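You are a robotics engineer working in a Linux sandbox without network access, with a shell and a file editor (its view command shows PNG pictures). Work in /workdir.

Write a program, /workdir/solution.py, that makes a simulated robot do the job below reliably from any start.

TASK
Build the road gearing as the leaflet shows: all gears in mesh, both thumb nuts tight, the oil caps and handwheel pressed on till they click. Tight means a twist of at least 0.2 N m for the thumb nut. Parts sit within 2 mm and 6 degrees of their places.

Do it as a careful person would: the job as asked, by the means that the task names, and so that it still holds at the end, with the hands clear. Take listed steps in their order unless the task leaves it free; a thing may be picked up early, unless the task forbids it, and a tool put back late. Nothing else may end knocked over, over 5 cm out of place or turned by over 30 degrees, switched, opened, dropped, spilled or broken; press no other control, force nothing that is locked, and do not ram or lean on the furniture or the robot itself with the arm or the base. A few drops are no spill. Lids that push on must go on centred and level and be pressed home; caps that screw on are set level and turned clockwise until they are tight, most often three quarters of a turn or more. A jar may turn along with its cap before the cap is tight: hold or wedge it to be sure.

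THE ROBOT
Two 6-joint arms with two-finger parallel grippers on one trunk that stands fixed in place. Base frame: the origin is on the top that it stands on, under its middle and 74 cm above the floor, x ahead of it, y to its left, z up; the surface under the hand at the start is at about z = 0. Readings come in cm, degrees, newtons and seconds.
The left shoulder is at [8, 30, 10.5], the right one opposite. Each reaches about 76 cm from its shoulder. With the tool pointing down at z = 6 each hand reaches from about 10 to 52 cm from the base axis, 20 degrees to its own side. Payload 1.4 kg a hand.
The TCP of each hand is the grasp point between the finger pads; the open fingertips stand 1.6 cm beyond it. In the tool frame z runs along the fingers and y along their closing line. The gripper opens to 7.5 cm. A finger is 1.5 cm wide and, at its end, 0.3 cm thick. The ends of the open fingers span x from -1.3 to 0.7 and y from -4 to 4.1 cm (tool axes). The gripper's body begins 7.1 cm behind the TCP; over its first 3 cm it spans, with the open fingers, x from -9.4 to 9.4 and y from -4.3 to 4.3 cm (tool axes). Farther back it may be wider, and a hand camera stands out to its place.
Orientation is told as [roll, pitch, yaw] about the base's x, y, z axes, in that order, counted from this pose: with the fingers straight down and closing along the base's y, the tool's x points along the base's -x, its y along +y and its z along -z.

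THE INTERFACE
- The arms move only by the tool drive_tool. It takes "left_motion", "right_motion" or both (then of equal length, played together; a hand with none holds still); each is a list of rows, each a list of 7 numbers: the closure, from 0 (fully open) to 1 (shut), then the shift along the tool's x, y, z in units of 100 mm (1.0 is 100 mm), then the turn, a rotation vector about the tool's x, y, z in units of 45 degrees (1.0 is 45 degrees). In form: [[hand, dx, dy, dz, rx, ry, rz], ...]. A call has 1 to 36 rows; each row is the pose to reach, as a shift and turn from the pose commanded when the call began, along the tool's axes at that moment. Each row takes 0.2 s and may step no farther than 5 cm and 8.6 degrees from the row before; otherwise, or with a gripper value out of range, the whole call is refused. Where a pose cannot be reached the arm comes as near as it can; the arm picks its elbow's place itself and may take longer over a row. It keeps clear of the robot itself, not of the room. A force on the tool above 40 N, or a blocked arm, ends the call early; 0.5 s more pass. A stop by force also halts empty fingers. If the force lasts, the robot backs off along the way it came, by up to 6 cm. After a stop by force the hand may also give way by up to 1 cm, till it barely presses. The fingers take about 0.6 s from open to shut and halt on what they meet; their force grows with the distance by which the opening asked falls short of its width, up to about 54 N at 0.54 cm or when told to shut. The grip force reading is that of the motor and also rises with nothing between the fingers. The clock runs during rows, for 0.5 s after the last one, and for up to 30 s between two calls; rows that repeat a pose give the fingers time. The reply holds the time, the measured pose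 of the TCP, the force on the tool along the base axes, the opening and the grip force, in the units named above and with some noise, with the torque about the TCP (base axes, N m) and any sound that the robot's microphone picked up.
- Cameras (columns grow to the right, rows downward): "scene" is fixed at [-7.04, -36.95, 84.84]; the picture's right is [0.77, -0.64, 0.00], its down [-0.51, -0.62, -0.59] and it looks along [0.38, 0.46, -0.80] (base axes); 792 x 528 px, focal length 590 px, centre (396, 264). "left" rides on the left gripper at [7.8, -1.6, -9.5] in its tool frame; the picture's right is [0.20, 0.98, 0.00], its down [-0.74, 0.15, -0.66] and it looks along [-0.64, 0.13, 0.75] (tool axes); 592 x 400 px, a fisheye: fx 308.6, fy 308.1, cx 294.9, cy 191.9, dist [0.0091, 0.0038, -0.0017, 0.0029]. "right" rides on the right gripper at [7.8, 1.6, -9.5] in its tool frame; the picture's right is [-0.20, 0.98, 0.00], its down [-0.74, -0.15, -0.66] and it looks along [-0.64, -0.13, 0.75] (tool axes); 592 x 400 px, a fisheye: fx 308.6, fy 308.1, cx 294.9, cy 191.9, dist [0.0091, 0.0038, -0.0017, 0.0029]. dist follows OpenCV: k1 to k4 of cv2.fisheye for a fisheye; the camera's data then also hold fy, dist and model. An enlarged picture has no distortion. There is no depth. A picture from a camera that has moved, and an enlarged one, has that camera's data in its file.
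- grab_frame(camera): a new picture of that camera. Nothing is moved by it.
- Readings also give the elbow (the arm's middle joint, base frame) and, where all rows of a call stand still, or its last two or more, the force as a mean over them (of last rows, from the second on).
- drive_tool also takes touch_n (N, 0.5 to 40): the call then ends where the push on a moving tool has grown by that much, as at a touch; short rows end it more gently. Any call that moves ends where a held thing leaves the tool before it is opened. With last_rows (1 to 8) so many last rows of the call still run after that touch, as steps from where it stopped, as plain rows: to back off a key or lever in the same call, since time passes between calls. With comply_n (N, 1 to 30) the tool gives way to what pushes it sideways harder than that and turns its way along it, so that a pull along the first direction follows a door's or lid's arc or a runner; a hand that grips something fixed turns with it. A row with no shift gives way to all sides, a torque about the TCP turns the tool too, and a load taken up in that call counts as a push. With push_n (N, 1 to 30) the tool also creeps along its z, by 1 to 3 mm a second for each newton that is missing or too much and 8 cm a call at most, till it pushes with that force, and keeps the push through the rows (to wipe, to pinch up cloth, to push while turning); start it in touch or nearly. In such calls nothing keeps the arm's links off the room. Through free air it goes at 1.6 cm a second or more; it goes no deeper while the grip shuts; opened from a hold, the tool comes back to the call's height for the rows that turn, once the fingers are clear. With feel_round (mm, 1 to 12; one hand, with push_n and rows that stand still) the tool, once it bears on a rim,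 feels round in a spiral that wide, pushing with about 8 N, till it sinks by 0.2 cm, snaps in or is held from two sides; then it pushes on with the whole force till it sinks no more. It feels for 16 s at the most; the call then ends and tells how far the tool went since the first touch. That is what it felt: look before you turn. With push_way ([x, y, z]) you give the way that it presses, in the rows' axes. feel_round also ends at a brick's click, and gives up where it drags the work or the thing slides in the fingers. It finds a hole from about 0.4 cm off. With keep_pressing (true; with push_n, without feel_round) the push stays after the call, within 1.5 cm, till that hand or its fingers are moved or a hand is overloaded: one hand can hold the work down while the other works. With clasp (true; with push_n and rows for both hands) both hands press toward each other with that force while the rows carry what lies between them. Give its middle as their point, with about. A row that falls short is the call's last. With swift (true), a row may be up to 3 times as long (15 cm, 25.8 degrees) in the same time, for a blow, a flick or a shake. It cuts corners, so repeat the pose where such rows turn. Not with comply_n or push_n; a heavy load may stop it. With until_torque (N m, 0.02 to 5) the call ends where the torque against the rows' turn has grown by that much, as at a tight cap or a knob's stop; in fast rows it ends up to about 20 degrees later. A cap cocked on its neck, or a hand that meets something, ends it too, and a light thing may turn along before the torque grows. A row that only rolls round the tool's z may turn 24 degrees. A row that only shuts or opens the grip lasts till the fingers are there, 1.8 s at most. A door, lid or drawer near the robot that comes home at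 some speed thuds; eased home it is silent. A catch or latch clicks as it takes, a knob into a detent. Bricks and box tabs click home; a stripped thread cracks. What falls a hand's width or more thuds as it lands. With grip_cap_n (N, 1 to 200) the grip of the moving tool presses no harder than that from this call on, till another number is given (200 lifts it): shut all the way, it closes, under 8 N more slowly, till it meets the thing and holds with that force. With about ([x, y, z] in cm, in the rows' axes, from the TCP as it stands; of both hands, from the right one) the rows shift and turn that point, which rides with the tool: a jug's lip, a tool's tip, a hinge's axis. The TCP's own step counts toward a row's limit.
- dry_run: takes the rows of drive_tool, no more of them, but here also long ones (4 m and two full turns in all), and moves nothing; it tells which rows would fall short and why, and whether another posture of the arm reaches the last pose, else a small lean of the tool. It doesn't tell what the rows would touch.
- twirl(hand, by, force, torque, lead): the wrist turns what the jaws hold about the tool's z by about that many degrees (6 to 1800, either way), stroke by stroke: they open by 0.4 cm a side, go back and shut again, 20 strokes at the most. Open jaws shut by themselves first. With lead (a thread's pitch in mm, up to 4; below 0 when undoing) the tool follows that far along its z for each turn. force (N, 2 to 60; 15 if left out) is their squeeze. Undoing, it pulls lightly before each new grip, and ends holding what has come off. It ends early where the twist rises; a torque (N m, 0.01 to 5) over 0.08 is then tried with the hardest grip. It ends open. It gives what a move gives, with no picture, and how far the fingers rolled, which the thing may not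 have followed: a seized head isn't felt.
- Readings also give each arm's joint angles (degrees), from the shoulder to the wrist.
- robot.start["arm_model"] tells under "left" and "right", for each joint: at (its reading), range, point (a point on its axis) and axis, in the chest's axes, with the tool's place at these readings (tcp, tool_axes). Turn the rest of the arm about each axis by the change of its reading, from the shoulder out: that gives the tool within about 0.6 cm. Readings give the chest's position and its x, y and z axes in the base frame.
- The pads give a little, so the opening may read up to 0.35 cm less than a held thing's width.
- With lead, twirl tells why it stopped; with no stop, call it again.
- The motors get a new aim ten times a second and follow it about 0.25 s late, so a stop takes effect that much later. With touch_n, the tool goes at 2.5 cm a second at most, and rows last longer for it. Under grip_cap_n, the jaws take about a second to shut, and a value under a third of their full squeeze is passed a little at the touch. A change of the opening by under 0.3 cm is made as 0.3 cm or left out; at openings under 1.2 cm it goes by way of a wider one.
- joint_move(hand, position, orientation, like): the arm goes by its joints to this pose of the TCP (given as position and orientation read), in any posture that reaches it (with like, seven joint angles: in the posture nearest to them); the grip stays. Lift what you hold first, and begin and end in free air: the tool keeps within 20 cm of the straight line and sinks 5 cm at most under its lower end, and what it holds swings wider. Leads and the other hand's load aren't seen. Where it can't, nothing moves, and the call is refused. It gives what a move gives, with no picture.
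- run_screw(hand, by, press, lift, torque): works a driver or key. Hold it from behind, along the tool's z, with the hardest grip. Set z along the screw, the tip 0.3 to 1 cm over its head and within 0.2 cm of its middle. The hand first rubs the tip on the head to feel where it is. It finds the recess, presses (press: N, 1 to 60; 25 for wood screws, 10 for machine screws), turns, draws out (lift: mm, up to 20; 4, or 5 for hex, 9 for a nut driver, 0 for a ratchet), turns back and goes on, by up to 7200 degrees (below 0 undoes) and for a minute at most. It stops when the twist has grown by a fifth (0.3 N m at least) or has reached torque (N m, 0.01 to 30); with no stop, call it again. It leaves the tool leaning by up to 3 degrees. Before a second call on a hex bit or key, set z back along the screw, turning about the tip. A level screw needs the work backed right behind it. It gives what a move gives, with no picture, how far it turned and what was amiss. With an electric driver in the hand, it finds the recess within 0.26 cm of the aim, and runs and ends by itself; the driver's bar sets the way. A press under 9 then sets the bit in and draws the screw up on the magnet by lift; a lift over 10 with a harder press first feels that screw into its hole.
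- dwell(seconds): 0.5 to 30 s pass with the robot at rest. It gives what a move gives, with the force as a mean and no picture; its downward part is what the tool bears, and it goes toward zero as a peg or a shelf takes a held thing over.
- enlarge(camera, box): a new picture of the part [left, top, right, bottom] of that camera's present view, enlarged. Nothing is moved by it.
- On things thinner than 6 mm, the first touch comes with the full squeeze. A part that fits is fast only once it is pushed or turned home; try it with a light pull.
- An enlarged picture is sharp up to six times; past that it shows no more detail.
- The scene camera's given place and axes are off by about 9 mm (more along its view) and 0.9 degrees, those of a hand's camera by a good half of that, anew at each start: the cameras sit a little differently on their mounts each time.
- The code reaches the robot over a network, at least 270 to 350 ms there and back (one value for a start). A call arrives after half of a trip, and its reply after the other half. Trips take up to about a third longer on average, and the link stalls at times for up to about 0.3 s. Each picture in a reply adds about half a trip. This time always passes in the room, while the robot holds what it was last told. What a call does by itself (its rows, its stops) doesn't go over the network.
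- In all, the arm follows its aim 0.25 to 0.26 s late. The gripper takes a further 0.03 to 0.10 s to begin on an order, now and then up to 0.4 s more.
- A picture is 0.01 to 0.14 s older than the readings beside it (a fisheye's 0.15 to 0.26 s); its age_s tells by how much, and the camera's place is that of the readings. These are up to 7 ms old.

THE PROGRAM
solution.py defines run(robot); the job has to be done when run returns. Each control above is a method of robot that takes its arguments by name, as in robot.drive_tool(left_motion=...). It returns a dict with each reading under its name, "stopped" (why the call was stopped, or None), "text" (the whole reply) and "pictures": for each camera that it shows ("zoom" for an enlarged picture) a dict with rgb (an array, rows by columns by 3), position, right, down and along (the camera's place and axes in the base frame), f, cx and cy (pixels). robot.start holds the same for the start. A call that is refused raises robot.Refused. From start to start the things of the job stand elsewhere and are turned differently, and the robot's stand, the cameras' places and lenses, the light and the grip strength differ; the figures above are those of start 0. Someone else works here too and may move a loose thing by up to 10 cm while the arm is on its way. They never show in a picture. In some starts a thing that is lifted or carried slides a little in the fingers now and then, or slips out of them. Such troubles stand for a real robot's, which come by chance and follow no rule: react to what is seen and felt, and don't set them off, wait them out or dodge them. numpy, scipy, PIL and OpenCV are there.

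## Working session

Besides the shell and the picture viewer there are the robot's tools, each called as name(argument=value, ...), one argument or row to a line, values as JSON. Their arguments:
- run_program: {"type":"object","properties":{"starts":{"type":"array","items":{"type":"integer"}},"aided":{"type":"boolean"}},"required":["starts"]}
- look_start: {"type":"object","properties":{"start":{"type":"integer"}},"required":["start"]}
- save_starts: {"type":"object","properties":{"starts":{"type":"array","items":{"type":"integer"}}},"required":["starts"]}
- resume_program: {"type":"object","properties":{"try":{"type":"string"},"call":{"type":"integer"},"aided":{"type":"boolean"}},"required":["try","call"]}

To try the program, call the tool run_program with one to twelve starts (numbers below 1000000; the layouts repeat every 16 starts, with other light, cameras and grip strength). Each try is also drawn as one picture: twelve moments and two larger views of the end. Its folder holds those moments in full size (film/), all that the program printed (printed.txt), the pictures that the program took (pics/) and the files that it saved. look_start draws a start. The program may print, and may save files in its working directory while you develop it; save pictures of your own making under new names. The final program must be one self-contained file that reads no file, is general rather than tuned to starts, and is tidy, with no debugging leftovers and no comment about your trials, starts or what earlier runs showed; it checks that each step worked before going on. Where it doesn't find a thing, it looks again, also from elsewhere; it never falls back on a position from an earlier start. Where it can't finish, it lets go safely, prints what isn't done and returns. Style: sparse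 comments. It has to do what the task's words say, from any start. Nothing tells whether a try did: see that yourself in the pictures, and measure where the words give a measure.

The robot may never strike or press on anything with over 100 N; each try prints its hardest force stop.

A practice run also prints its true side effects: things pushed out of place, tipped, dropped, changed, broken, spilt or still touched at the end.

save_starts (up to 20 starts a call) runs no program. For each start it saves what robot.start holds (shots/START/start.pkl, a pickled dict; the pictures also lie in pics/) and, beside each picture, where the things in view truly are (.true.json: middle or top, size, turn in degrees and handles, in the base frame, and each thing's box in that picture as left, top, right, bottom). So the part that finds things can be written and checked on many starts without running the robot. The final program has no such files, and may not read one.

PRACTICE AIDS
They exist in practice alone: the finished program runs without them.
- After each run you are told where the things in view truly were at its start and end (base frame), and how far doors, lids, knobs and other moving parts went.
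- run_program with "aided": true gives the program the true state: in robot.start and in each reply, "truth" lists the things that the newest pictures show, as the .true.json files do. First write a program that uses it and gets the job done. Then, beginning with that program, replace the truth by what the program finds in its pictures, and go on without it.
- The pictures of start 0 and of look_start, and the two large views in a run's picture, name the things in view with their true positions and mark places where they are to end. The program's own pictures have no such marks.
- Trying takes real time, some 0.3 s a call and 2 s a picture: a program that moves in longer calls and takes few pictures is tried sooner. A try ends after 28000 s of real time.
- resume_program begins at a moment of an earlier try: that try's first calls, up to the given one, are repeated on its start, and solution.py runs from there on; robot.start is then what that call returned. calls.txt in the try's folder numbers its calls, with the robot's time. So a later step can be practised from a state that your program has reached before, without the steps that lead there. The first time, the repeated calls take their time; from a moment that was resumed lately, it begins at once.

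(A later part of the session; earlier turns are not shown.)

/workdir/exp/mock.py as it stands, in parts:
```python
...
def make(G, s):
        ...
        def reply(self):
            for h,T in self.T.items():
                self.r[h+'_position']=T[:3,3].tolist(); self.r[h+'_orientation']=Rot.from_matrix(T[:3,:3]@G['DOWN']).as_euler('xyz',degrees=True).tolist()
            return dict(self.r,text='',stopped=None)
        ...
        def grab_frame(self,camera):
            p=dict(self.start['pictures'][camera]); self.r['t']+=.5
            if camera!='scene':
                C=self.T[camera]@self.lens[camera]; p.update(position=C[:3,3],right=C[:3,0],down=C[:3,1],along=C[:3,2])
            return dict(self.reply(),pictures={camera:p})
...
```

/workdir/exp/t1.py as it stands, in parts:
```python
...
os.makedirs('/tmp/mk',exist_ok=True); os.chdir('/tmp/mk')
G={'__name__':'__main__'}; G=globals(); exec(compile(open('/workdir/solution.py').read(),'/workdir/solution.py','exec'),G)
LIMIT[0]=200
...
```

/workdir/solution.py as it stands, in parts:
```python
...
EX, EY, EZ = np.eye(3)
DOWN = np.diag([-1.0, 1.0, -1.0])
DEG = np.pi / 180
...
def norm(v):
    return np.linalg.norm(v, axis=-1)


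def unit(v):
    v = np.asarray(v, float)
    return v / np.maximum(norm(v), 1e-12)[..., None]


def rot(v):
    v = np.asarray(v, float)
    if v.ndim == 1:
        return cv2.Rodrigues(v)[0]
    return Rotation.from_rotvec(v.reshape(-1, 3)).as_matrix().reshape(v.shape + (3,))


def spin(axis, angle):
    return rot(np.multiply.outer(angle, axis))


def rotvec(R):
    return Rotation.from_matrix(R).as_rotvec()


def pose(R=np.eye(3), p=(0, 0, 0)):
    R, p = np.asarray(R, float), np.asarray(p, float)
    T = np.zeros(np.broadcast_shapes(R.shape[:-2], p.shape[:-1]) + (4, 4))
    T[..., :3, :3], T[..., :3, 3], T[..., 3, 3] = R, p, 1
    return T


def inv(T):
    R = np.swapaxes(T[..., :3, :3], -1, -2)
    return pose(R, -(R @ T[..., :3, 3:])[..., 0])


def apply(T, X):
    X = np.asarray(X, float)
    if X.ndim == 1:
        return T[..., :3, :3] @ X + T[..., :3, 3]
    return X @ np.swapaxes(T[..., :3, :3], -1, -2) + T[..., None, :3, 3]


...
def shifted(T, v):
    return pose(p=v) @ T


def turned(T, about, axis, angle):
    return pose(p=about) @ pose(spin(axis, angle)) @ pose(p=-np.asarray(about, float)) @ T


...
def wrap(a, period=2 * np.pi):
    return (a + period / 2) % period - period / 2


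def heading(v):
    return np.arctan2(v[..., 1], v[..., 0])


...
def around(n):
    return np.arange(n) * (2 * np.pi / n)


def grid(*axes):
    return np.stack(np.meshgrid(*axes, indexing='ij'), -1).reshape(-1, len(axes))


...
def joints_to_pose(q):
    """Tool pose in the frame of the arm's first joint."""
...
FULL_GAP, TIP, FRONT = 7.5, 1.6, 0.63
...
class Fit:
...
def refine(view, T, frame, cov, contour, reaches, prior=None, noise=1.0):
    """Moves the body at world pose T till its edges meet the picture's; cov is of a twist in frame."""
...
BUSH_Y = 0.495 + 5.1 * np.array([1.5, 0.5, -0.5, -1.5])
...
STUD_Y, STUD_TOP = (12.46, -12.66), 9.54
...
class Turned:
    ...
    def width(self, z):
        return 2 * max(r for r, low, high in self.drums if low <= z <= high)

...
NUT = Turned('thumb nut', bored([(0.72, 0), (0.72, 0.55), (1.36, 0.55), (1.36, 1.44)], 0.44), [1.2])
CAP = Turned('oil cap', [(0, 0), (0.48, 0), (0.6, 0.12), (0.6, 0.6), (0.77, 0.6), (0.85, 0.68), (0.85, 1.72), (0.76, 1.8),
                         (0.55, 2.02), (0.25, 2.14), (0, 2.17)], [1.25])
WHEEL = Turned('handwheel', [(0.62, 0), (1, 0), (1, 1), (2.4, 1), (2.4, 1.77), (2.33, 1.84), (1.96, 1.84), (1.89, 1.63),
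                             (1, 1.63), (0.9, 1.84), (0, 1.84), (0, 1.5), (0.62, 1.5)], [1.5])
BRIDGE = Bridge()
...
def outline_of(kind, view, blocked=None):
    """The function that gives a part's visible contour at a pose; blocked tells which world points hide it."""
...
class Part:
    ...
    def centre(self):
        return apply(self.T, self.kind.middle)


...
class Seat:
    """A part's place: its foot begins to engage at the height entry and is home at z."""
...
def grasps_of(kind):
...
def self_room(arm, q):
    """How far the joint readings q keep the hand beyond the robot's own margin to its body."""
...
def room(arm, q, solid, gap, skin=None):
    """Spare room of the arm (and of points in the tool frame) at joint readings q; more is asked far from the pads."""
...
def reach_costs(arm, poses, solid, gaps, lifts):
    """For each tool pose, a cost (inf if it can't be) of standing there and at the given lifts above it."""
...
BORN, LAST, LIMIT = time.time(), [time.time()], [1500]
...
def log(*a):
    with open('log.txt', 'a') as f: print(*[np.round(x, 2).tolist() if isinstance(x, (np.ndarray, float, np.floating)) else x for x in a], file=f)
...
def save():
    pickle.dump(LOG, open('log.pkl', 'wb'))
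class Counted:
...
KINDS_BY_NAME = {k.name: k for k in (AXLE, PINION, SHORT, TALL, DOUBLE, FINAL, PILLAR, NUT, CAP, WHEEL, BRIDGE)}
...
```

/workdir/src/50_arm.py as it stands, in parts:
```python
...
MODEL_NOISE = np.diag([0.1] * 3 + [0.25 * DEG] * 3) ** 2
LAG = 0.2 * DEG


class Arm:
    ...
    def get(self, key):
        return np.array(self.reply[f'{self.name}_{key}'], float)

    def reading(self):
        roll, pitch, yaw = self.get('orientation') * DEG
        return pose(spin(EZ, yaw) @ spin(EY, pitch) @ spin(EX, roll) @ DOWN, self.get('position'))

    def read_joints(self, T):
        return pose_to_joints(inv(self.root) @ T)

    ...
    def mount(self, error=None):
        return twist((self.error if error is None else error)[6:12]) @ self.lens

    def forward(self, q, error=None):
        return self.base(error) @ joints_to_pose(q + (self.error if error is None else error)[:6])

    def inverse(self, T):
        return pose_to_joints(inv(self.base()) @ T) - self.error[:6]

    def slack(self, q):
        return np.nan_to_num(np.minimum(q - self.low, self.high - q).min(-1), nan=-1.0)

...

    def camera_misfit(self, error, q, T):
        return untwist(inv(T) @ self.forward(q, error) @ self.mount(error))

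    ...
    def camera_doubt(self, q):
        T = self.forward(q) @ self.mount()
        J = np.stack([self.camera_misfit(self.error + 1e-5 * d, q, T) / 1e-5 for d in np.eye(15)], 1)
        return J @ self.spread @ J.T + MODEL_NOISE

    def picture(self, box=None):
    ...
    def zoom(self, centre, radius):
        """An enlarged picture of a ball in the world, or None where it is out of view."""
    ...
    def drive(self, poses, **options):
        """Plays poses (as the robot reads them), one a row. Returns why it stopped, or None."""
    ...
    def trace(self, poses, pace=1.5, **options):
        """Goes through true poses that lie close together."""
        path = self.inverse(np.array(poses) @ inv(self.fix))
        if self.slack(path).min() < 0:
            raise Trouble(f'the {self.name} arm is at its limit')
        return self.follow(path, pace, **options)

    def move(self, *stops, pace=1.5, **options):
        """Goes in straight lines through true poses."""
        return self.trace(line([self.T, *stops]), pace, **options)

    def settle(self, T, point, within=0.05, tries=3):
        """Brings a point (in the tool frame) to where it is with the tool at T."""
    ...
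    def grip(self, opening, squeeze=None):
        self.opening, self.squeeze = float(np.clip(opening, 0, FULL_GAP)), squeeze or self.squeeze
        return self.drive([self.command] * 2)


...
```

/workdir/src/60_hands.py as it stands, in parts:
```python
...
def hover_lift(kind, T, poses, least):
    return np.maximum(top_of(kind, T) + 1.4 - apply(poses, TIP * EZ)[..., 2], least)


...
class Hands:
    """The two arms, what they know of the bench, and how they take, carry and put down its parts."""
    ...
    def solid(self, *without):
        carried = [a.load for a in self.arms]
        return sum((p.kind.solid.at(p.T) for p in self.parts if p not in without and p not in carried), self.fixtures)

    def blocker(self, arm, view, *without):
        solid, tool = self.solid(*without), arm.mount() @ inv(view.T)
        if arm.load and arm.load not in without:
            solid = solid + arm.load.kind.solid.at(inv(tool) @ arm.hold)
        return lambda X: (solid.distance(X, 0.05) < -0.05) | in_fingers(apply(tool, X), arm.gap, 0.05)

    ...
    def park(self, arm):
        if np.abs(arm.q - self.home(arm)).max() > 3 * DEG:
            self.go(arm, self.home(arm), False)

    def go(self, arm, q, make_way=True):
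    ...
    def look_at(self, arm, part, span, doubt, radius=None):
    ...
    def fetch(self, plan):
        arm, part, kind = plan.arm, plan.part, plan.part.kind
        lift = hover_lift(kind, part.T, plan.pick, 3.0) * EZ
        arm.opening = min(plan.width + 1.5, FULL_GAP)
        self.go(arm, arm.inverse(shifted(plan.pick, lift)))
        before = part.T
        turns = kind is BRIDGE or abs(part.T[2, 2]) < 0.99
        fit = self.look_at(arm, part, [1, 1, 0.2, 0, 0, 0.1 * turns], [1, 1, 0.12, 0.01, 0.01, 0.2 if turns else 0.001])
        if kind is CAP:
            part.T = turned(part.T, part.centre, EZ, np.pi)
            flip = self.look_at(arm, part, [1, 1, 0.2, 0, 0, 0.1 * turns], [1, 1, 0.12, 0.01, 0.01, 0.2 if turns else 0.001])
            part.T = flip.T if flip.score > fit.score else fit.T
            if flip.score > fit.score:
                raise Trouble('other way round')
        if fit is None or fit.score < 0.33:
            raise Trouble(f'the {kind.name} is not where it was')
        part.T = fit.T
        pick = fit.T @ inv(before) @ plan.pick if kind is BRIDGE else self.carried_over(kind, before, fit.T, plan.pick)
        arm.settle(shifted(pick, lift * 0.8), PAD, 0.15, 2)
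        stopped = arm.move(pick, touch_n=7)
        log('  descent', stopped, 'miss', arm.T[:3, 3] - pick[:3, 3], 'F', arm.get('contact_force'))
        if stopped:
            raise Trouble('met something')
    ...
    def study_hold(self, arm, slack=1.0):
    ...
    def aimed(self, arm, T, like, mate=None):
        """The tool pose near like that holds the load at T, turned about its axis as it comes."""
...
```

View /workdir/v/a.png

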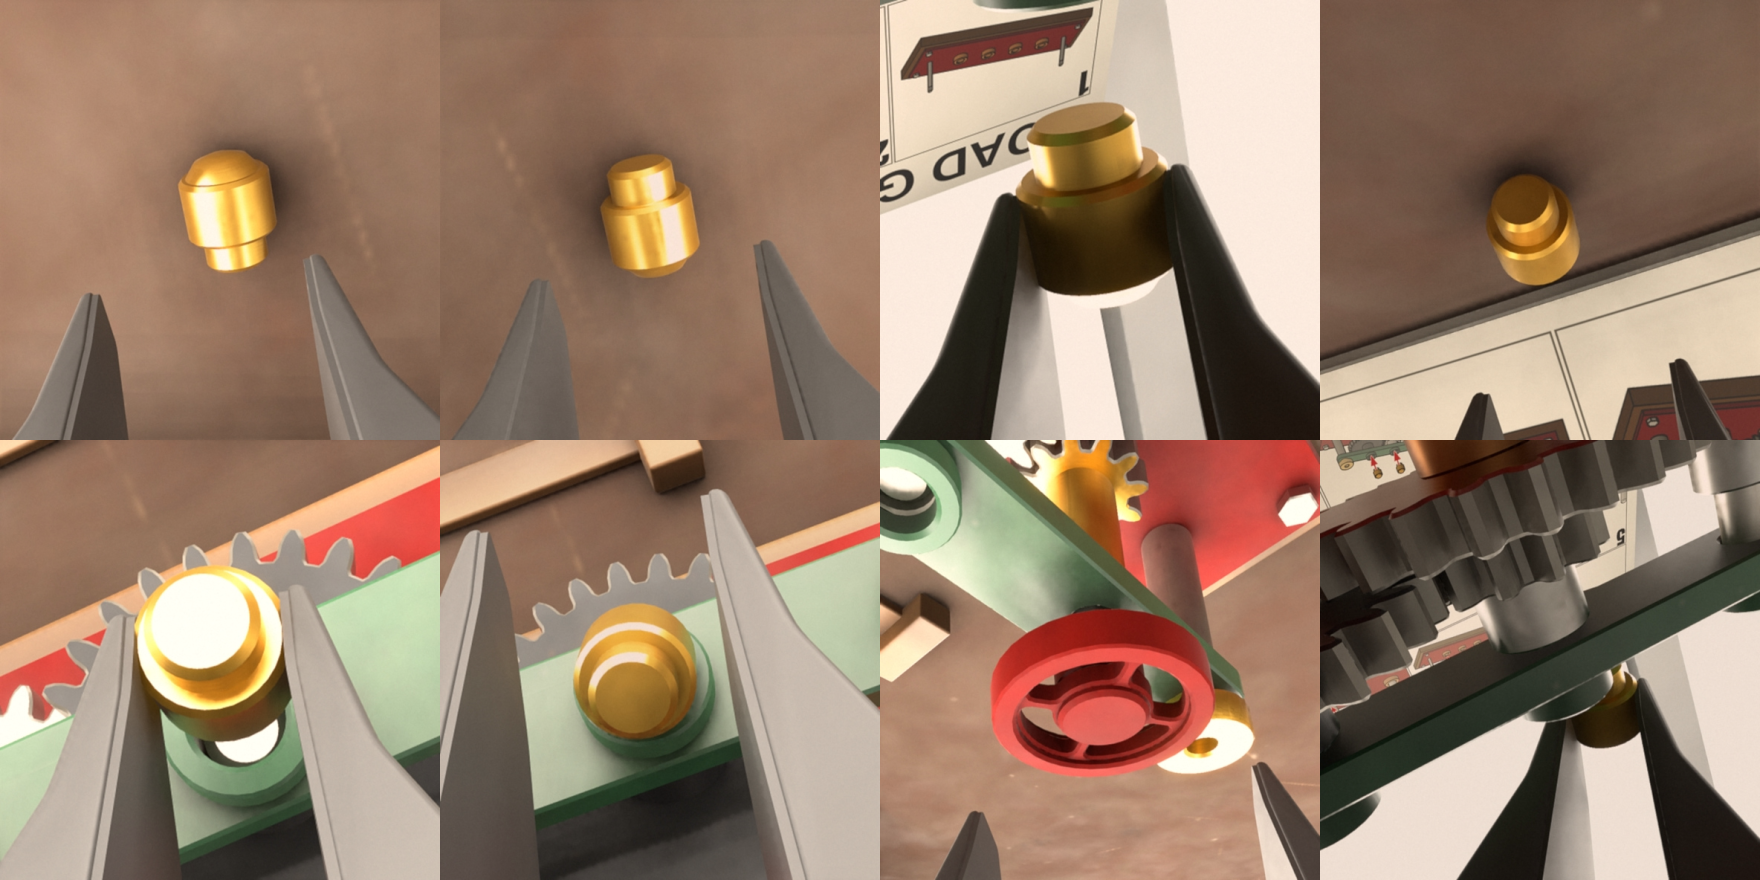

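```bash
cd /workdir
python3 - <<'E'
import re
s=open('/workdir/src/50_arm.py').read()
s=s.replace("LAG = 0.2 * DEG\n","LAG = 0.2 * DEG\nSTIFFNESS = 100 * np.array([80, 80, 80, 10, 10, 10.0])\n")
s=s.replace("    def camera_misfit(","""    def strain(self, q, point, force):
        \"\"\"How far beyond q the soft joints must aim for a point of the tool to push with that force.\"\"\"
        here = apply(self.forward(q), point)
        return np.stack([(apply(self.forward(q + 1e-5 * d), point) - here) @ force for d in np.eye(6)], -1) / (1e-5 * STIFFNESS)

    def camera_misfit(""")
open('/workdir/src/50_arm.py','w').write(s)
E
cat > exp/m3.py <<'E'
def state(arm, tag, y, point=None):
    P = (arm.T @ arm.hold)[:3, 3] if point is None else apply(arm.T, point)
    log('  ', tag, 'at', P - [0, y, 0], 'F', arm.get('contact_force'), 'M', arm.get('moment'), 'gap', arm.gap, (arm.reply['stopped'] or '')[:90], 't', arm.reply['t'])

def sight2(job, arm):
    view = arm.picture(); br = next(p for p in job.parts if p.kind is BRIDGE)
    view.T = start = arm.forward(view.q) @ arm.mount()
    fit = refine(view, br.T, start, 2 * arm.camera_doubt(view.q), outline_of(BRIDGE, view, job.blocker(arm, view, br)), [8, 5, 3, 2, 1.5], noise=0.7)
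    view.T = br.T @ inv(fit.T) @ start
    arm.fix = inv(arm.forward(view.q)) @ view.T @ inv(arm.mount())
    log('  sight2', fit.support, fit.count, arm.fix[:3, 3], rotvec(arm.fix[:3, :3]) / DEG); fit.T = br.T; note('sight', arm, view, BRIDGE, fit)

def bring(job, seat, part, lo=-99, hi=99):
    g = grasps_of(part.kind); pitch = np.arctan2(-g.G[:, 0, 2], -g.G[:, 2, 2]) / DEG
    g.cost[(pitch < lo) | (pitch > hi)] = np.inf
    plan = job.plan(part, seat.T, seat.entry - seat.z + 1.5, seat)
    if not plan: log('no plan', seat.kind.name, part.centre); return None, None
    arm, kind = plan.arm, seat.kind
    log('MOUNT', kind.name, seat.y, arm.name, 'cost', plan.cost, 'G', plan.G[:3, 3], 'pitch', np.arctan2(-plan.G[0, 2], -plan.G[2, 2]) / DEG, 't', job.robot.t)
    job.fetch(plan)
    up = seat.entry - seat.z
    job.go(arm, arm.inverse(shifted(plan.place, (up + 1.5) * EZ)))
    sight2(job, arm); job.study_hold(arm)
    T = job.aimed(arm, seat.T, plan.place)
    arm.settle(shifted(T, (up + 0.5) * EZ), arm.hold[:3, 3]); state(arm, 'hover', seat.y)
    return plan, T

def inspect(job, arm, part, y):
    sight2(job, arm)
    fit = job.look_at(arm, part, [0.2, 0.2, 0.8, 0.1, 0.1, 0], [0.1, 0.1, 0.5, 0.1, 0.1, 0.001]); part.T = fit.T
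    log('  placed', fit.T[:3, 3] - [0, y, 0], 'axis', fit.T[:3, 2] / DEG, fit.score)

def leave(job, plan, seat):
    arm, part = plan.arm, plan.part
    part.T = pose(p=[0, seat.y, (arm.T @ arm.hold)[2, 3]]); part.seat = seat
    arm.grip(plan.width + 0.9); arm.load = None
    arm.move(shifted(arm.T, hover_lift(part.kind, part.T, arm.T, 2.5) * EZ), free=False); inspect(job, arm, part, seat.y)

def lean(arm, q, point, forces, **k):
    return arm.drive([arm.root @ joints_to_pose(q + arm.strain(q, point, -f * EZ)) for f in forces], **k)

def put(job, seat, part, lo=-99, hi=99):
    plan, T = bring(job, seat, part, lo, hi)
    if not plan: return
    arm = plan.arm; up = seat.entry - seat.z
    for dz in (0, -0.3) if part.kind is CAP else (0, -0.5, -1.0):
        arm.move(shifted(T, (up + dz) * EZ), pace=0.4, free=False, rest=2); state(arm, f'down {dz}', seat.y)
    q = arm.read_joints(arm.command)
    if part.kind is CAP:
        for f in (1, 2, 3):
            lean(arm, q, arm.hold[:3, 3], [f - .5, f, f]); state(arm, f'lean {f}', seat.y)
        lean(arm, q, arm.hold[:3, 3], [2, 1, 0, 0]); state(arm, 'eased', seat.y)
    leave(job, plan, seat); return True

POINT = np.array([0.03, 0, TIP])
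def press(job, part, y):
    top = apply(part.T, part.kind.height * EZ); best = None; solid = job.solid(part)
    A = grid(around(24), np.array([-12, -6, 0, 6, 12]) * DEG, np.array([-8, 0, 8]) * DEG)
    Rs = spin(EZ, A[:, 0]) @ spin(EY, A[:, 1]) @ spin(EX, A[:, 2]) @ DOWN
    P = pose(Rs, top - Rs @ POINT)
    for arm in job.arms:
        cost = reach_costs(arm, P, solid, np.full(len(P), 0.5), (0.0, 2.5)); ok = np.flatnonzero(cost < np.inf)
        if not len(ok): continue
        q = arm.inverse(P[ok]); s = arm.strain(q, POINT, -30 * EZ)
        c = cost[ok] + norm(s) / (8 * DEG) + (norm(A[ok, 1:]) / (8 * DEG)) ** 2 + np.where(arm.slack(q + s) > 3 * DEG, 0, np.inf)
        k = c.argmin()
        if best is None or c[k] < best[0]: best = c[k], arm, P[ok[k]], A[ok[k]], s[k]
    c, arm, T, a, s = best
    log('PRESS', part.kind.name, arm.name, c, a / DEG, 'strain', s / DEG, 'q', arm.inverse(T) / DEG)
    arm.opening = 3.0; job.go(arm, arm.inverse(shifted(T, 2.5 * EZ))); inspect(job, arm, part, y)
    top = apply(part.T, part.kind.height * EZ); T = pose(T[:3, :3], top - T[:3, :3] @ POINT)
    arm.grip(0.5, 60); arm.settle(shifted(T, 0.5 * EZ), POINT); state(arm, 'hover', y, POINT); note('hover', arm, arm.zoom(top, 3))
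    arm.move(shifted(T, -0.2 * EZ), pace=0.3, free=False, rest=2); state(arm, 'touch', y, POINT)
    q = arm.read_joints(arm.command)
    for f in range(4, 37, 4):
        st = lean(arm, q, POINT, [f - 3, f - 2, f - 1, f, f, f]); state(arm, f'lean {f}', y, POINT)
        extra = [l for l in arm.reply['text'].split('\n') if not l.startswith(('left_', 'right_', 't:', 'chest'))]
        if extra: log('    ', extra, [k for k in arm.reply if not k.startswith(('left_', 'right_'))])
        if st or 'click' in arm.reply['text'] or norm(apply(arm.T, POINT)[:2] - top[:2]) > 0.7: break
    note('pressed', arm, arm.zoom(top, 3))
    lean(arm, q, POINT, list(np.linspace(f, 0, 8)) + [0]); state(arm, 'eased', y, POINT)
    arm.move(shifted(T, 2.5 * EZ), free=False); arm.grip(4); inspect(job, arm, part, y)

def face(job, part):
    best = None; rng = np.random.default_rng(0); solid = job.solid()
    for _ in range(1500):
        arm = job.arms[int(part.centre[1] < 0)]
        R = (spin(EZ, rng.uniform(-np.pi, np.pi)) @ rot(rng.normal(size=3) * [0.4, 0.4, 0]) @ DOWN)
        T = pose(R, part.centre - R @ [-3, 0, 9]); q = arm.inverse(T); eye = (T @ arm.mount())[:3, 3]
        if arm.slack(q) < 4 * DEG or room(arm, q[None], solid, 7.5)[0] < 1.5 or self_room(arm, q[None])[0] < 3: continue
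        c = -unit(eye - part.centre)[2]
        if best is None or c < best[0]: best = c, q
    arm.opening = 7.5; job.go(arm, best[1]); fits = []
    for k in range(2):
        part.T = turned(part.T, part.centre, EZ, np.pi)
        fits.append(job.look_at(arm, part, [1, 1, 0.2, 0, 0, 0.2], [1, 1, 0.12, 0.01, 0.01, 0.2]))
    part.T = max(fits, key=lambda f: f.score).T

def nut(job, seat):
    part = next(p for p in job.parts if p.kind is NUT)
    plan, T = bring(job, seat, part, -3, 3); arm = plan.arm
    for dz in (0, -0.6):
        arm.move(shifted(T, (seat.entry - seat.z + dz) * EZ), pace=0.4, free=False, rest=2); state(arm, f'down {dz}', seat.y)
    z = (arm.T @ arm.hold)[2, 3]; solid = job.solid(part)
    def at(a, z): return pose(spin(EZ, a), [0, seat.y, z]) @ inv(pose(p=seat.T[:3, 3])) @ T
    A = np.arange(-180, 181, 5) * DEG; P = np.array([at(a, z) for a in A])
    ok = reach_costs(arm, P, solid, np.full(len(P), 3.6), (0.0,)) < np.inf
    lo = hi = 36
    while lo > 0 and ok[lo - 1]: lo -= 1
    while hi < 72 and ok[hi + 1]: hi += 1
    log('  range', A[lo] / DEG, A[hi] / DEG); a = 0; total = 0
    def arc(a, b, z): return [at(s, z) for s in np.linspace(a, b, int(abs(b - a) / (2 * DEG)) + 2)]
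    for k in range(14):
        st = arm.trace(arc(a, A[lo], z - 0.15), pace=2, free=False, until_torque=0.15, rest=2)
        b = wrap(heading((arm.T @ inv(at(a, z)))[:3, 0]) + 2) - 2; total += b; a += b
        z = (arm.T @ arm.hold)[2, 3]; state(arm, f'stroke {k} total {total / DEG:.0f}', seat.y)
        arm.grip(3.6); arm.load = None; part.T = pose(p=[0, seat.y, z])
        fit = job.look_at(arm, part, [0.1, 0.1, 0.4, 0, 0, 0], [0.1, 0.1, 0.5, 0.03, 0.03, 0.001], 3); log('     seen', fit.T[:3, 3] - [0, seat.y, 0], fit.T[:3, 2] / DEG)
        z = fit.T[2, 3]
        arm.trace(arc(a, A[hi], z), pace=2); a = A[hi]
        arm.grip(0, 200 if st else 30); arm.load = part
        if st: break
    for k in range(8):
        st = arm.trace(arc(a, a - 4 * DEG, z), pace=0.3, free=False, rest=3); a -= 4 * DEG
        state(arm, f'tighten {k} turn {heading((arm.T @ inv(at(a, z)))[:3, 0]) / DEG:.1f} grip {arm.get("finger_force")}', seat.y)
    arm.trace(arc(a, a + 4 * DEG, z), pace=0.3, free=False, rest=3); state(arm, 'back', seat.y)
    leave(job, plan, seat)

def run(robot):
    robot = Counted(robot); LIMIT[0] = 2400
    try:
        job = restore(robot, '/workdir/runs/012_start3/state_11.pkl')
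        for a in job.arms: a.reply = robot.start; job.park(a)
        y0 = -job.arms[0].station[1, 3]
        for t in robot.grab_frame(camera='scene')['truth']:
            k = KINDS_BY_NAME.get(t['name']); c = np.add(t['centre'], [-25.5, -y0, 0])
            if k in (WHEEL, CAP) and not any(p.kind is k and norm(p.centre - c) < 1 for p in job.parts):
                job.parts.append(Part(k, pose(spin(EZ, t['yaw'] * DEG) @ spin(EY, t['tilt'] * DEG), c) @ pose(p=-k.middle)))
        todo = [(Seat(WHEEL, BUSH_Y[0], 8.7, 10.2), next(p for p in job.parts if p.kind is WHEEL))]
        todo += [(Seat(CAP, y, 8.68, 9.28), p) for y, p in zip(BUSH_Y[1:], [p for p in job.parts if p.kind is CAP])]
        for seat, part in todo[:3]:
            try:
                if part.kind is CAP: face(job, part)
                if put(job, seat, part, *((40, 70) if part.kind is CAP else (-99, 99))): press(job, part, seat.y)
            except Trouble as e: log('trouble', e)
        nut(job, Seat(NUT, STUD_Y[1], 8.6, STUD_TOP))
        job.park(job.arms[0]); job.park(job.arms[1])
    except Exception: log(traceback.format_exc())
    save()
E
python3 - <<'E'
s=open('/workdir/src/60_hands.py').read()
a=s.index("        if kind is CAP:\n"); b=s.index("        if fit is None or fit.score < 0.33")
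open('/workdir/src/60_hands.py','w').write(s[:a]+s[b:])
E
./mk exp/m3.py && cat > exp/t3.py <<'E'
import sys,os; from mock import make
os.makedirs('/tmp/mk',exist_ok=True); os.chdir('/tmp/mk')
G=globals(); exec(compile(open('/workdir/solution.py').read(),'/workdir/solution.py','exec'),G)
def locate(view,kind,T,*a,**k): return Fit(T,None,1,100,.6)
def note(*a): pass
def sight2(*a): pass
_f=Hands.fetch
def fetch(self,plan): self.robot.r.width[plan.arm.name]=plan.width-.1; _f(self,plan); self.robot.r.width[plan.arm.name]=0
Hands.fetch=fetch
m=make(G,3); _r=restore
def restore(robot,p):
    job=_r(robot,p)
    for a in job.arms:
        m.T[a.name]=a.reading()
    robot.start.update(m.reply()); return job
open('log.txt','w').close(); run(m); os.system("grep -E -A12 'Traceback|WATCHDOG' log.txt; grep -E 'MOUNT|RELAY|PRESS|plan|trouble|range' log.txt")
E
timeout 280 ./py exp/t3.py
```

```text
Traceback (most recent call last):
  File "/workdir/solution.py", line 1455, in run
    todo = [(Seat(WHEEL, BUSH_Y[0], 8.7, 10.2), next(p for p in job.parts if p.kind is WHEEL))]
                                                ~~~~^^^^^^^^^^^^^^^^^^^^^^^^^^^^^^^^^^^^^^^^^
StopIteration
```

```bash
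cd /workdir && head -12 runs/013_start3/log.txt | cut -c1-200; grep -n "MOUNT" runs/013_start3/log.txt; sed -i "s/^m=make(G,3); _r=restore/m=make(G,3); _r=restore; m.r['truth']=m.r['truth']+[dict(name='handwheel',centre=[41.6,-17,2.9],yaw=0,tilt=0)]/" exp/t3.py && timeout 280 ./py exp/t3.py
```

```text
MOUNT thumb nut 12.46 left cost 0.19 G [0.02, 0.0, 2.2] pitch -0.0 t 498.3
   #0 look thumb nut 0.66
  descent None miss [-0.03, -0.04, 0.19] F [-0.2, 0.5, -0.2]
  gap 2.71 of 2.72 force 26.0 [0.1, -0.6, 0.4]
  lift None 2.71 [1.2, 0.7, -1.1]
  sight False [0.0, 0.0, 0.0] [0.0, 0.0, 0.0]
   #1 sight  
   #2 hold thumb nut 0.59
  hold change [0.12, 0.01, -0.04] foot [0.13, 0.01, -0.04] tilt [-0.09, 0.27, 0.0] score 0.59
   hover foot [0.01, -0.04, 10.05] F [0.1, -1.6, 0.8] M [0.02, 0.04, 0.0] gap 2.71  t 518.7
   down 0 foot [-0.01, 0.05, 9.57] F [0.7, -0.4, 0.2] M [-0.01, 0.04, 0.04] gap 2.71  t 520.3
   down -0.3 foot [0.01, 0.08, 9.26] F [-0.4, -0.7, 2.2] M [0.01, -0.01, 0.01] gap 2.67  t 522.0
1:MOUNT thumb nut 12.46 left cost 0.19 G [0.02, 0.0, 2.2] pitch -0.0 t 498.3
60:MOUNT thumb nut -12.66 right cost 0.52 G [-0.19, 0.0, 2.18] pitch -12.0 t 832.2
114:MOUNT handwheel 8.14 right cost 1.38 G [-0.39, 0.0, 2.42] pitch -24.0 t 1084.2
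152:MOUNT oil cap 3.04 right cost 4.68 G [-1.38, 0.0, 1.56] pitch -78.0 t 1146.2
156:MOUNT oil cap -2.05 right cost 5.2 G [-1.38, 0.0, 1.56] pitch -78.0 t 1152.1
195:MOUNT oil cap -7.15 right cost 5.33 G [1.16, 0.0, 2.07] pitch 54.0 t 1222.1
Traceback (most recent call last):
  File "/workdir/solution.py", line 1462, in run
    nut(job, Seat(NUT, STUD_Y[1], 8.6, STUD_TOP))
    ~~~^^^^^^^^^^^^^^^^^^^^^^^^^^^^^^^^^^^^^^^^^^
  File "/workdir/solution.py", line 1417, in nut
    plan, T = bring(job, seat, part, -3, 3); arm = plan.arm
                                                   ^^^^^^^^
AttributeError: 'NoneType' object has no attribute 'arm'

MOUNT handwheel 8.14 right cost 1.38 G [-0.39, 0.0, 2.42] pitch -24.0 t 5.2
PRESS handwheel left 1.55 [330.0, -6.0, 0.0] strain [0.0, 4.44, 5.05, -2.96, 0.23, -0.0] q [-33.3, -6.51, 108.72, 69.56, 1.3, 4.3]
no plan oil cap [21.0, -11.85, 0.9]
MOUNT oil cap -2.05 right cost 6.53 G [1.31, 0.0, 1.81] pitch 66.0 t 90.4
PRESS oil cap left 1.68 [315.0, -6.0, 0.0] strain [0.0, 5.91, 5.05, -2.96, 0.35, -0.0] q [-50.0, 8.43, 93.71, 69.64, 1.48, 5.99]
no plan thumb nut [24.2, -29.95, 0.72]
    plan, T = bring(job, seat, part, -3, 3); arm = plan.arm
```

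```bash
cd /workdir && python3 - <<'E'
s=open('/workdir/exp/m3.py').read()
s=s.replace("bring(job, seat, part, -3, 3)","bring(job, seat, part)")
s=s.replace("""        todo = [(Seat(WHEEL""","""        todo0 = [(Seat(WHEEL""")
a=s.index("        todo += ["); b=s.index("        nut(job, Seat(NUT")
s=s[:a]+"""        seat, part = todo0[0]
        if put(job, seat, part): press(job, part, seat.y)
        seats = [Seat(CAP, y, 8.68, 9.28) for y in BUSH_Y[1:]]
        for part in [p for p in job.parts if p.kind is CAP]:
            try:
                face(job, part)
                for seat in seats:
                    if put(job, seat, part, 40, 70): seats.remove(seat); press(job, part, seat.y); break
            except Trouble as e: log('trouble', e)
"""+s[b:]
open('/workdir/exp/m3.py','w').write(s)
E
./mk exp/m3.py; timeout 280 ./py exp/t3.py
```

```text
MOUNT handwheel 8.14 right cost 1.38 G [-0.39, 0.0, 2.42] pitch -24.0 t 5.2
PRESS handwheel left 1.55 [330.0, -6.0, 0.0] strain [0.0, 4.44, 5.05, -2.96, 0.23, -0.0] q [-33.3, -6.51, 108.72, 69.56, 1.3, 4.3]
no plan oil cap [21.0, -11.85, 0.9]
no plan oil cap [21.0, -11.85, 0.9]
no plan oil cap [21.0, -11.85, 0.9]
MOUNT oil cap 3.04 right cost 6.44 G [1.16, 0.0, 2.07] pitch 54.0 t 90.4
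PRESS oil cap left 1.57 [315.0, -6.0, 0.0] strain [0.0, 5.12, 5.05, -2.97, -0.14, -0.0] q [-43.32, 0.35, 102.54, 68.87, 0.78, -0.66]
MOUNT thumb nut -12.66 right cost 0.52 G [-0.19, 0.0, 2.18] pitch -12.0 t 160.1
  range -115.0 110.0
```

resume_program(
  try="012_start3",
  call=265,
  aided=true,
)

```text
start 3: the program ran to its end; ended at 971 s after 205 calls; force stops 0; side effects: none; picture: runs/014_start3/film.png
truly, at the start (base frame, cm): stub axle middle [34.5, -11.8, 3.7], turned -90.0 degrees; stub axle middle [34.5, -16.0, 3.7], turned -90.0 degrees; stub axle middle [34.5, -20.2, 3.7], turned -90.0 degrees; pinion shaft middle [43.9, 9.8, 4.1], turned 146.0 degrees; short spacer middle [8.8, 11.2, 0.5], turned 35.0 degrees; tall spacer middle [24.3, 30.1, 1.0], turned 127.0 degrees; double gear middle [14.5, 39.1, 1.6], turned 175.0 degrees; double gear middle [41.4, 34.1, 1.6], turned -156.0 degrees; final drive gear middle [15.8, 21.0, 1.1], turned -41.0 degrees; bearing bridge middle [36.5, 9.4, 1.9], turned -90.0 degrees; pillar middle [28.5, -12.5, 4.6], turned -90.0 degrees; pillar middle [28.5, -19.5, 4.6], turned -90.0 degrees; thumb nut middle [49.7, -20.5, 0.7], turned 109.0 degrees; thumb nut middle [12.0, -1.6, 0.7], turned 132.0 degrees; oil cap middle [46.5, -2.4, 0.9], turned 166.0 degrees; oil cap middle [34.7, -28.8, 0.9], turned 101.0 degrees
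truly, at the end (base frame, cm): stub axle middle [25.5, 7.4, 5.3], turned -30.0 degrees; stub axle middle [25.5, 2.3, 5.3], turned -32.0 degrees; pinion shaft middle [25.5, 17.6, 6.2], turned 146.0 degrees; double gear middle [25.5, 7.4, 6.2], turned 26.0 degrees; double gear middle [25.5, 12.6, 5.2], turned -153.0 degrees; final drive gear middle [25.5, 2.2, 6.7], turned -100.0 degrees; bearing bridge middle [25.5, 9.4, 8.5], turned -90.0 degrees; pillar middle [25.5, 22.0, 5.2], turned 30.0 degrees; pillar middle [25.5, -3.2, 5.2], turned -25.0 degrees; thumb nut middle [25.5, -3.2, 9.3], turned 134.0 degrees; thumb nut middle [12.0, -1.6, 0.7], turned 132.0 degrees; oil cap middle [46.5, -2.4, 0.9], turned 166.0 degrees; oil cap middle [25.5, 12.5, 9.7], turned -34.0 degrees; oil cap middle [47.4, -15.0, 0.9], turned 115.0 degrees; handwheel middle [25.5, 17.6, 10.1], turned 29.0 degrees; flywheel middle [26.5, 63.6, 6.1], turned 90.0 degrees
```

```bash
cd /workdir; cut -c1-230 runs/014_start3/log.txt | grep -v "^   #"
```

```text
MOUNT handwheel 8.14 right cost 1.38 G [-0.39, 0.0, 2.42] pitch -24.0 t 498.3
  descent None miss [-0.03, 0.05, 0.16] F [0.4, -0.5, 1.0]
  gap 4.65 of 4.8 force 26.7 [-3.0, -1.2, 0.7]
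  lift None 4.65 [0.5, -0.1, -1.9]
  sight2 0.64 105 [0.13, -0.01, -0.04] [0.07, 0.31, -0.39]
  hold change [0.08, 0.01, 0.06] foot [0.08, 0.01, 0.06] tilt [-0.01, -0.05, 0.0] score 0.61
   hover at [0.06, -0.01, 10.63] F [0.2, 0.6, -0.4] M [-0.01, -0.04, -0.02] gap 4.65  t 520.4
   down 0 at [0.08, -0.02, 9.96] F [0.9, 1.8, -0.1] M [-0.01, 0.03, 0.04] gap 4.65  t 522.0
   down -0.5 at [0.06, -0.01, 9.49] F [1.3, 0.7, 0.0] M [0.01, -0.04, 0.03] gap 4.65  t 523.6
   down -1.0 at [0.06, 0.02, 9.45] F [0.1, 2.0, 2.1] M [-0.04, 0.04, 0.0] gap 4.65  t 525.3
  sight2 0.61 69 [0.05, 0.14, -0.09] [-0.11, 0.28, -0.5]
  placed [-0.07, 0.01, 9.42] axis [0.03, -0.35, 57.29] 0.62
PRESS handwheel left 1.57 [330.0, -6.0, 0.0] strain [0.0, 4.43, 5.05, -2.96, 0.23, -0.0] q [-33.38, -6.62, 108.5, 69.9, 1.31, 4.38]
  sight2 0.66 233 [0.01, 0.02, -0.11] [0.2, -0.2, -0.09]
  placed [-0.0, 0.04, 9.3] axis [0.08, 0.19, 57.3] 0.62
   hover at [-0.05, 0.08, 11.58] F [1.3, -0.4, 0.5] M [-0.04, 0.02, 0.01] gap 0.43  t 545.2
   touch at [-0.05, 0.12, 11.14] F [0.4, -0.5, 2.1] M [0.06, 0.0, -0.01] gap 0.43  t 547.9
   lean 4 at [-0.08, 0.08, 11.09] F [0.5, 0.1, 5.5] M [0.0, 0.06, 0.04] gap 0.43  t 550.0
     ["left joints allow a turn about the tool's z of: [130.0, -120.0]"] ['stopped', 'text', 't', "left joints allow a turn about the tool's z of", 'chest position', 'chest axes', 'truth', 'pictures']
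   lean 8 at [-0.06, 0.14, 11.06] F [0.6, 0.2, 9.7] M [0.05, 0.09, 0.02] gap 0.43  t 552.0
     ["left joints allow a turn about the tool's z of: [130.0, -120.0]"] ['stopped', 'text', 't', "left joints allow a turn about the tool's z of", 'chest position', 'chest axes', 'truth', 'pictures']
   lean 12 at [-0.1, 0.16, 10.99] F [0.0, -0.1, 11.6] M [0.05, 0.06, 0.01] gap 0.43  t 554.0
     ["left joints allow a turn about the tool's z of: [130.0, -120.0]"] ['stopped', 'text', 't', "left joints allow a turn about the tool's z of", 'chest position', 'chest axes', 'truth', 'pictures']
   lean 16 at [-0.07, 0.12, 10.88] F [-0.6, 0.3, 15.8] M [0.07, 0.1, -0.02] gap 0.43  t 556.0
     ["left joints allow a turn about the tool's z of: [130.0, -120.0]", 'heard: snap'] ['stopped', 'text', 't', "left joints allow a turn about the tool's z of", 'chest position', 'chest axes', 'heard', 'truth', 'pictures']
   lean 20 at [-0.11, 0.08, 10.85] F [-0.2, -0.3, 19.7] M [0.04, 0.15, -0.02] gap 0.43  t 558.1
     ["left joints allow a turn about the tool's z of: [130.0, -120.0]"] ['stopped', 'text', 't', "left joints allow a turn about the tool's z of", 'chest position', 'chest axes', 'truth', 'pictures']
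   lean 24 at [-0.11, 0.1, 10.83] F [1.2, 0.7, 23.4] M [0.09, 0.15, -0.02] gap 0.43  t 560.1
     ["left joints allow a turn about the tool's z of: [130.0, -120.0]"] ['stopped', 'text', 't', "left joints allow a turn about the tool's z of", 'chest position', 'chest axes', 'truth', 'pictures']
   lean 28 at [-0.18, 0.12, 10.61] F [-0.3, 0.3, 25.0] M [0.08, 0.12, -0.05] gap 0.43  t 562.1
     ["left joints allow a turn about the tool's z of: [130.0, -120.0]"] ['stopped', 'text', 't', "left joints allow a turn about the tool's z of", 'chest position', 'chest axes', 'truth', 'pictures']
   lean 32 at [-0.26, 0.16, 10.47] F [-0.5, -0.4, 28.4] M [0.0, 0.13, -0.02] gap 0.43  t 564.2
     ["left joints allow a turn about the tool's z of: [130.0, -120.0]"] ['stopped', 'text', 't', "left joints allow a turn about the tool's z of", 'chest position', 'chest axes', 'truth', 'pictures']
   lean 36 at [-0.25, 0.2, 10.44] F [0.0, -1.2, 31.7] M [0.05, 0.15, 0.01] gap 0.43  t 566.2
     ["left joints allow a turn about the tool's z of: [130.0, -120.0]"] ['stopped', 'text', 't', "left joints allow a turn about the tool's z of", 'chest position', 'chest axes', 'truth', 'pictures']
   eased at [-0.04, 0.1, 11.04] F [-1.1, 0.1, 0.9] M [-0.04, -0.01, 0.01] gap 0.43  t 569.3
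  sight2 0.68 241 [-0.02, -0.0, -0.09] [0.2, -0.21, -0.14]
  placed [0.0, 0.01, 9.17] axis [-0.01, 0.11, 57.3] 0.6
no plan oil cap [20.9, -11.92, 0.53]
no plan oil cap [20.9, -11.92, 0.53]
no plan oil cap [20.9, -11.92, 0.53]
MOUNT oil cap 3.04 right cost 6.91 G [1.16, 0.0, 2.07] pitch 54.0 t 591.3
  descent None miss [-0.04, 0.1, 0.11] F [1.0, 0.1, -0.3]
  gap 1.58 of 1.7 force 26.9 [-0.4, 0.7, 0.7]
  lift None 1.58 [0.1, -0.5, -0.9]
  sight2 0.58 88 [-0.09, -0.02, -0.24] [-0.16, -0.29, 0.08]
  hold change [-0.23, -0.01, 0.32] foot [-0.3, 0.0, 0.21] tilt [-0.29, -6.99, -0.43] score 0.65
   hover at [0.14, -0.09, 9.71] F [-3.9, -1.5, -1.3] M [-0.01, 0.01, -0.05] gap 1.55  t 615.2
   down 0 at [-0.04, 0.1, 9.4] F [0.8, -1.1, -0.4] M [0.04, 0.01, 0.02] gap 1.55  t 617.5
   down -0.3 at [0.09, 0.05, 9.09] F [-0.5, -0.2, -0.4] M [-0.02, -0.03, -0.01] gap 1.55  t 619.1
   lean 1 at [0.02, -0.12, 8.68] F [-1.4, -1.2, -0.7] M [-0.03, -0.01, -0.02] gap 1.55  t 620.5
   lean 2 at [0.04, -0.16, 8.49] F [2.0, 2.5, 0.6] M [-0.05, 0.02, 0.0] gap 1.55  t 622.0
   lean 3 at [0.03, -0.14, 8.41] F [0.5, 0.0, 1.8] M [-0.05, -0.03, 0.05] gap 1.55  t 623.4
   eased at [-0.02, -0.14, 8.52] F [-0.2, -0.8, -0.8] M [-0.02, -0.05, 0.0] gap 1.55  t 625.0
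  sight2 0.58 68 [-0.07, 0.07, -0.16] [-0.01, -0.3, 0.17]
  placed [-0.05, 0.05, 8.65] axis [0.27, -0.09, 57.3] 0.67
PRESS oil cap left 1.55 [315.0, -6.0, 0.0] strain [0.0, 5.1, 5.05, -2.97, -0.15, -0.0] q [-43.31, 0.21, 103.03, 68.52, 0.78, -0.67]
  sight2 0.68 212 [0.06, 0.08, -0.08] [-0.06, -0.18, -0.17]
  placed [-0.03, 0.05, 8.73] axis [0.15, 0.08, 57.3] 0.73
   hover at [-0.04, 0.03, 11.41] F [0.1, 0.6, 0.9] M [0.0, -0.01, 0.03] gap 0.46  t 642.4
   touch at [-0.01, 0.02, 10.82] F [0.6, -1.3, 2.2] M [-0.01, 0.0, 0.03] gap 0.46  t 645.2
   lean 4 at [0.0, 0.04, 10.8] F [-0.9, 0.3, 4.5] M [0.04, 0.02, -0.03] gap 0.46  t 647.2
     ["left joints allow a turn about the tool's z of: [120.0, -120.0]"] ['stopped', 'text', 't', "left joints allow a turn about the tool's z of", 'chest position', 'chest axes', 'truth', 'pictures']
   lean 8 at [0.02, 0.06, 10.75] F [0.7, -0.1, 8.6] M [0.04, 0.0, -0.02] gap 0.46  t 649.2
     ["left joints allow a turn about the tool's z of: [120.0, -120.0]"] ['stopped', 'text', 't', "left joints allow a turn about the tool's z of", 'chest position', 'chest axes', 'truth', 'pictures']
   lean 12 at [0.01, 0.12, 10.66] F [-0.8, 0.2, 11.5] M [0.04, -0.03, -0.02] gap 0.46  t 651.3
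     ["left joints allow a turn about the tool's z of: [120.0, -120.0]"] ['stopped', 'text', 't', "left joints allow a turn about the tool's z of", 'chest position', 'chest axes', 'truth', 'pictures']
   lean 16 at [-0.05, -0.01, 10.58] F [-0.9, 0.9, 14.4] M [0.02, 0.0, -0.01] gap 0.46  t 653.3
     ["left joints allow a turn about the tool's z of: [120.0, -120.0]", 'heard: snap'] ['stopped', 'text', 't', "left joints allow a turn about the tool's z of", 'chest position', 'chest axes', 'heard', 'truth', 'pictures']
   lean 20 at [-0.03, 0.02, 10.54] F [-0.4, -0.8, 19.2] M [0.09, 0.01, -0.01] gap 0.46  t 655.3
     ["left joints allow a turn about the tool's z of: [120.0, -120.0]"] ['stopped', 'text', 't', "left joints allow a turn about the tool's z of", 'chest position', 'chest axes', 'truth', 'pictures']
   lean 24 at [-0.03, 0.06, 10.51] F [-0.7, -0.9, 22.9] M [0.08, 0.0, 0.03] gap 0.46  t 657.4
     ["left joints allow a turn about the tool's z of: [120.0, -120.0]"] ['stopped', 'text', 't', "left joints allow a turn about the tool's z of", 'chest position', 'chest axes', 'truth', 'pictures']
   lean 28 at [-0.15, 0.13, 10.28] F [-0.2, -0.3, 25.8] M [0.04, -0.01, 0.0] gap 0.46  t 659.4
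     ["left joints allow a turn about the tool's z of: [120.0, -120.0]"] ['stopped', 'text', 't', "left joints allow a turn about the tool's z of", 'chest position', 'chest axes', 'truth', 'pictures']
   lean 32 at [-0.2, 0.14, 10.07] F [-1.1, 0.6, 27.0] M [0.08, -0.03, 0.0] gap 0.46  t 661.4
     ["left joints allow a turn about the tool's z of: [120.0, -120.0]"] ['stopped', 'text', 't', "left joints allow a turn about the tool's z of", 'chest position', 'chest axes', 'truth', 'pictures']
   lean 36 at [-0.22, 0.11, 10.04] F [-0.1, -0.4, 31.0] M [0.06, 0.03, -0.05] gap 0.46  t 663.5
     ["left joints allow a turn about the tool's z of: [120.0, -120.0]"] ['stopped', 'text', 't', "left joints allow a turn about the tool's z of", 'chest position', 'chest axes', 'truth', 'pictures']
   eased at [0.02, 0.06, 10.72] F [0.5, -0.6, 1.4] M [0.03, 0.01, -0.02] gap 0.46  t 666.6
  sight2 0.65 197 [-0.0, 0.02, 0.03] [0.14, -0.24, -0.08]
  placed [0.03, -0.05, 8.51] axis [0.24, 0.21, 57.29] 0.71
no plan oil cap [21.58, -24.66, 0.88]
no plan oil cap [21.58, -24.66, 0.88]
MOUNT thumb nut -12.66 right cost 0.52 G [-0.19, 0.0, 2.18] pitch -12.0 t 679.8
  descent None miss [-0.03, 0.06, 0.01] F [-0.3, -0.8, 0.7]
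  gap 2.67 of 2.72 force 26.5 [-1.8, -0.6, -0.1]
  lift None 2.67 [-0.2, -0.1, -0.6]
  sight2 0.55 148 [-0.03, -0.02, -0.15] [0.09, -0.04, 0.11]
  hold change [-0.01, 0.01, 0.07] foot [-0.01, 0.0, 0.07] tilt [0.15, -0.02, -0.03] score 0.7
   hover at [-0.14, 0.0, 9.94] F [0.5, -0.3, 0.3] M [-0.01, 0.01, 0.02] gap 2.67  t 702.1
   down 0 at [0.04, -0.17, 9.57] F [-0.5, 1.4, 0.2] M [0.0, 0.02, -0.02] gap 2.67  t 704.1
   down -0.6 at [0.13, 0.18, 9.45] F [1.6, 0.5, 5.4] M [-0.07, 0.01, 0.0] gap 2.71  t 706.1
  range -115.0 110.0
   stroke 0 total -115 at [-0.04, 0.02, 9.33] F [0.5, 0.4, 1.5] M [0.04, -0.02, 0.05] gap 2.67  t 712.2
     seen [0.07, -0.18, 9.29] [0.63, -0.0, 57.29]
   stroke 1 total -339 at [-0.03, -0.03, 9.27] F [0.8, -0.2, 0.3] M [-0.08, 0.03, 0.05] gap 2.67  t 735.1
     seen [0.03, -0.17, 9.21] [0.65, 0.05, 57.29]
   stroke 2 total -564 at [-0.05, -0.02, 9.14] F [0.2, -0.2, 1.6] M [-0.14, 0.21, -0.01] gap 2.67  t 757.0
     seen [0.03, -0.15, 9.11] [0.62, -0.05, 57.29]
   stroke 3 total -789 at [-0.06, -0.0, 9.0] F [-0.3, 0.1, 0.3] M [-0.09, 0.12, 0.03] gap 2.67  t 780.2
     seen [0.04, -0.14, 9.02] [0.59, 0.05, 57.29]
   stroke 4 total -1013 at [-0.02, -0.02, 8.89] F [-0.8, -0.5, 0.2] M [-0.05, 0.05, 0.04] gap 2.67  t 804.1
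     seen [0.02, -0.15, 8.97] [0.6, 0.13, 57.29]
   stroke 5 total -1238 at [-0.08, 0.04, 8.9] F [-1.0, -0.7, -0.5] M [0.01, 0.05, 0.04] gap 2.67  t 825.8
     seen [0.05, -0.16, 8.89] [0.55, 0.01, 57.29]
   stroke 6 total -1462 at [-0.05, -0.02, 8.71] F [-0.4, -0.2, 0.1] M [-0.02, -0.02, 0.07] gap 2.67  t 848.8
     seen [0.04, -0.15, 8.81] [0.67, 0.04, 57.29]
   stroke 7 total -1686 at [-0.1, -0.0, 8.68] F [-0.4, -1.3, -0.1] M [0.01, 0.08, 0.06] gap 2.67  t 871.1
     seen [0.05, -0.17, 8.73] [0.62, -0.03, 57.29]
   stroke 8 total -1911 at [-0.03, -0.03, 8.56] F [-0.7, -0.2, 0.8] M [-0.09, 0.07, 0.09] gap 2.67  t 894.4
     seen [0.02, -0.14, 8.69] [0.68, -0.1, 57.29]
   stroke 9 total -2135 at [-0.02, -0.01, 8.57] F [1.3, 0.7, 0.9] M [-0.05, 0.11, 0.05] gap 2.67  t 915.7
     seen [0.01, -0.14, 8.59] [0.64, 0.03, 57.29]
   stroke 10 total -2178 at [0.11, 0.01, 8.57] F [0.8, -0.1, -1.2] M [-0.08, 0.18, -0.09] gap 2.67 stopped in row 8 (right hand): the torque grew by the amount asked; the commanded pose is  t 931.0
     seen [-0.06, -0.01, 8.54] [0.3, 0.16, 57.29]
   tighten 0 turn 2.3 grip 54.1 at [0.01, 0.05, 8.53] F [-0.2, -0.8, 0.3] M [0.28, -0.06, 0.25] gap 2.64  t 939.6
   tighten 1 turn 2.7 grip 53.9 at [0.05, 0.05, 8.54] F [0.8, -0.7, 1.1] M [0.25, -0.07, 0.37] gap 2.64  t 942.3
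   tighten 2 turn 2.7 grip 53.9 at [0.06, 0.07, 8.53] F [0.1, -1.1, -0.1] M [0.33, -0.07, 0.38] gap 2.67  t 944.9
   tighten 3 turn 1.6 grip 54.1 at [0.1, 0.01, 8.52] F [0.6, -0.6, 0.9] M [0.12, -0.02, 0.2] gap 2.67  t 947.5
   tighten 4 turn 2.0 grip 54.6 at [0.05, 0.02, 8.53] F [1.3, 0.6, 0.0] M [-0.11, 0.04, 0.17] gap 2.64  t 950.1
   tighten 5 turn 2.1 grip 53.8 at [0.06, 0.0, 8.53] F [0.7, 0.1, -0.1] M [0.05, -0.01, 0.24] gap 2.64  t 952.8
   tighten 6 turn 2.8 grip 54.0 at [0.08, 0.01, 8.53] F [1.3, 0.5, 0.7] M [-0.02, -0.01, 0.33] gap 2.67  t 955.4
   tighten 7 turn 3.6 grip 54.0 at [0.07, 0.02, 8.53] F [0.5, -2.4, 0.3] M [0.25, -0.17, 0.43] gap 2.67  t 958.0
   back at [0.06, 0.02, 8.53] F [-1.0, -0.2, 0.6] M [0.12, -0.14, 0.06] gap 2.67  t 960.7
  sight2 0.44 113 [-0.03, -0.06, -0.12] [0.07, -0.06, 0.17]
  placed [0.01, -0.11, 8.62] axis [0.06, 0.64, 57.29] 0.61
```

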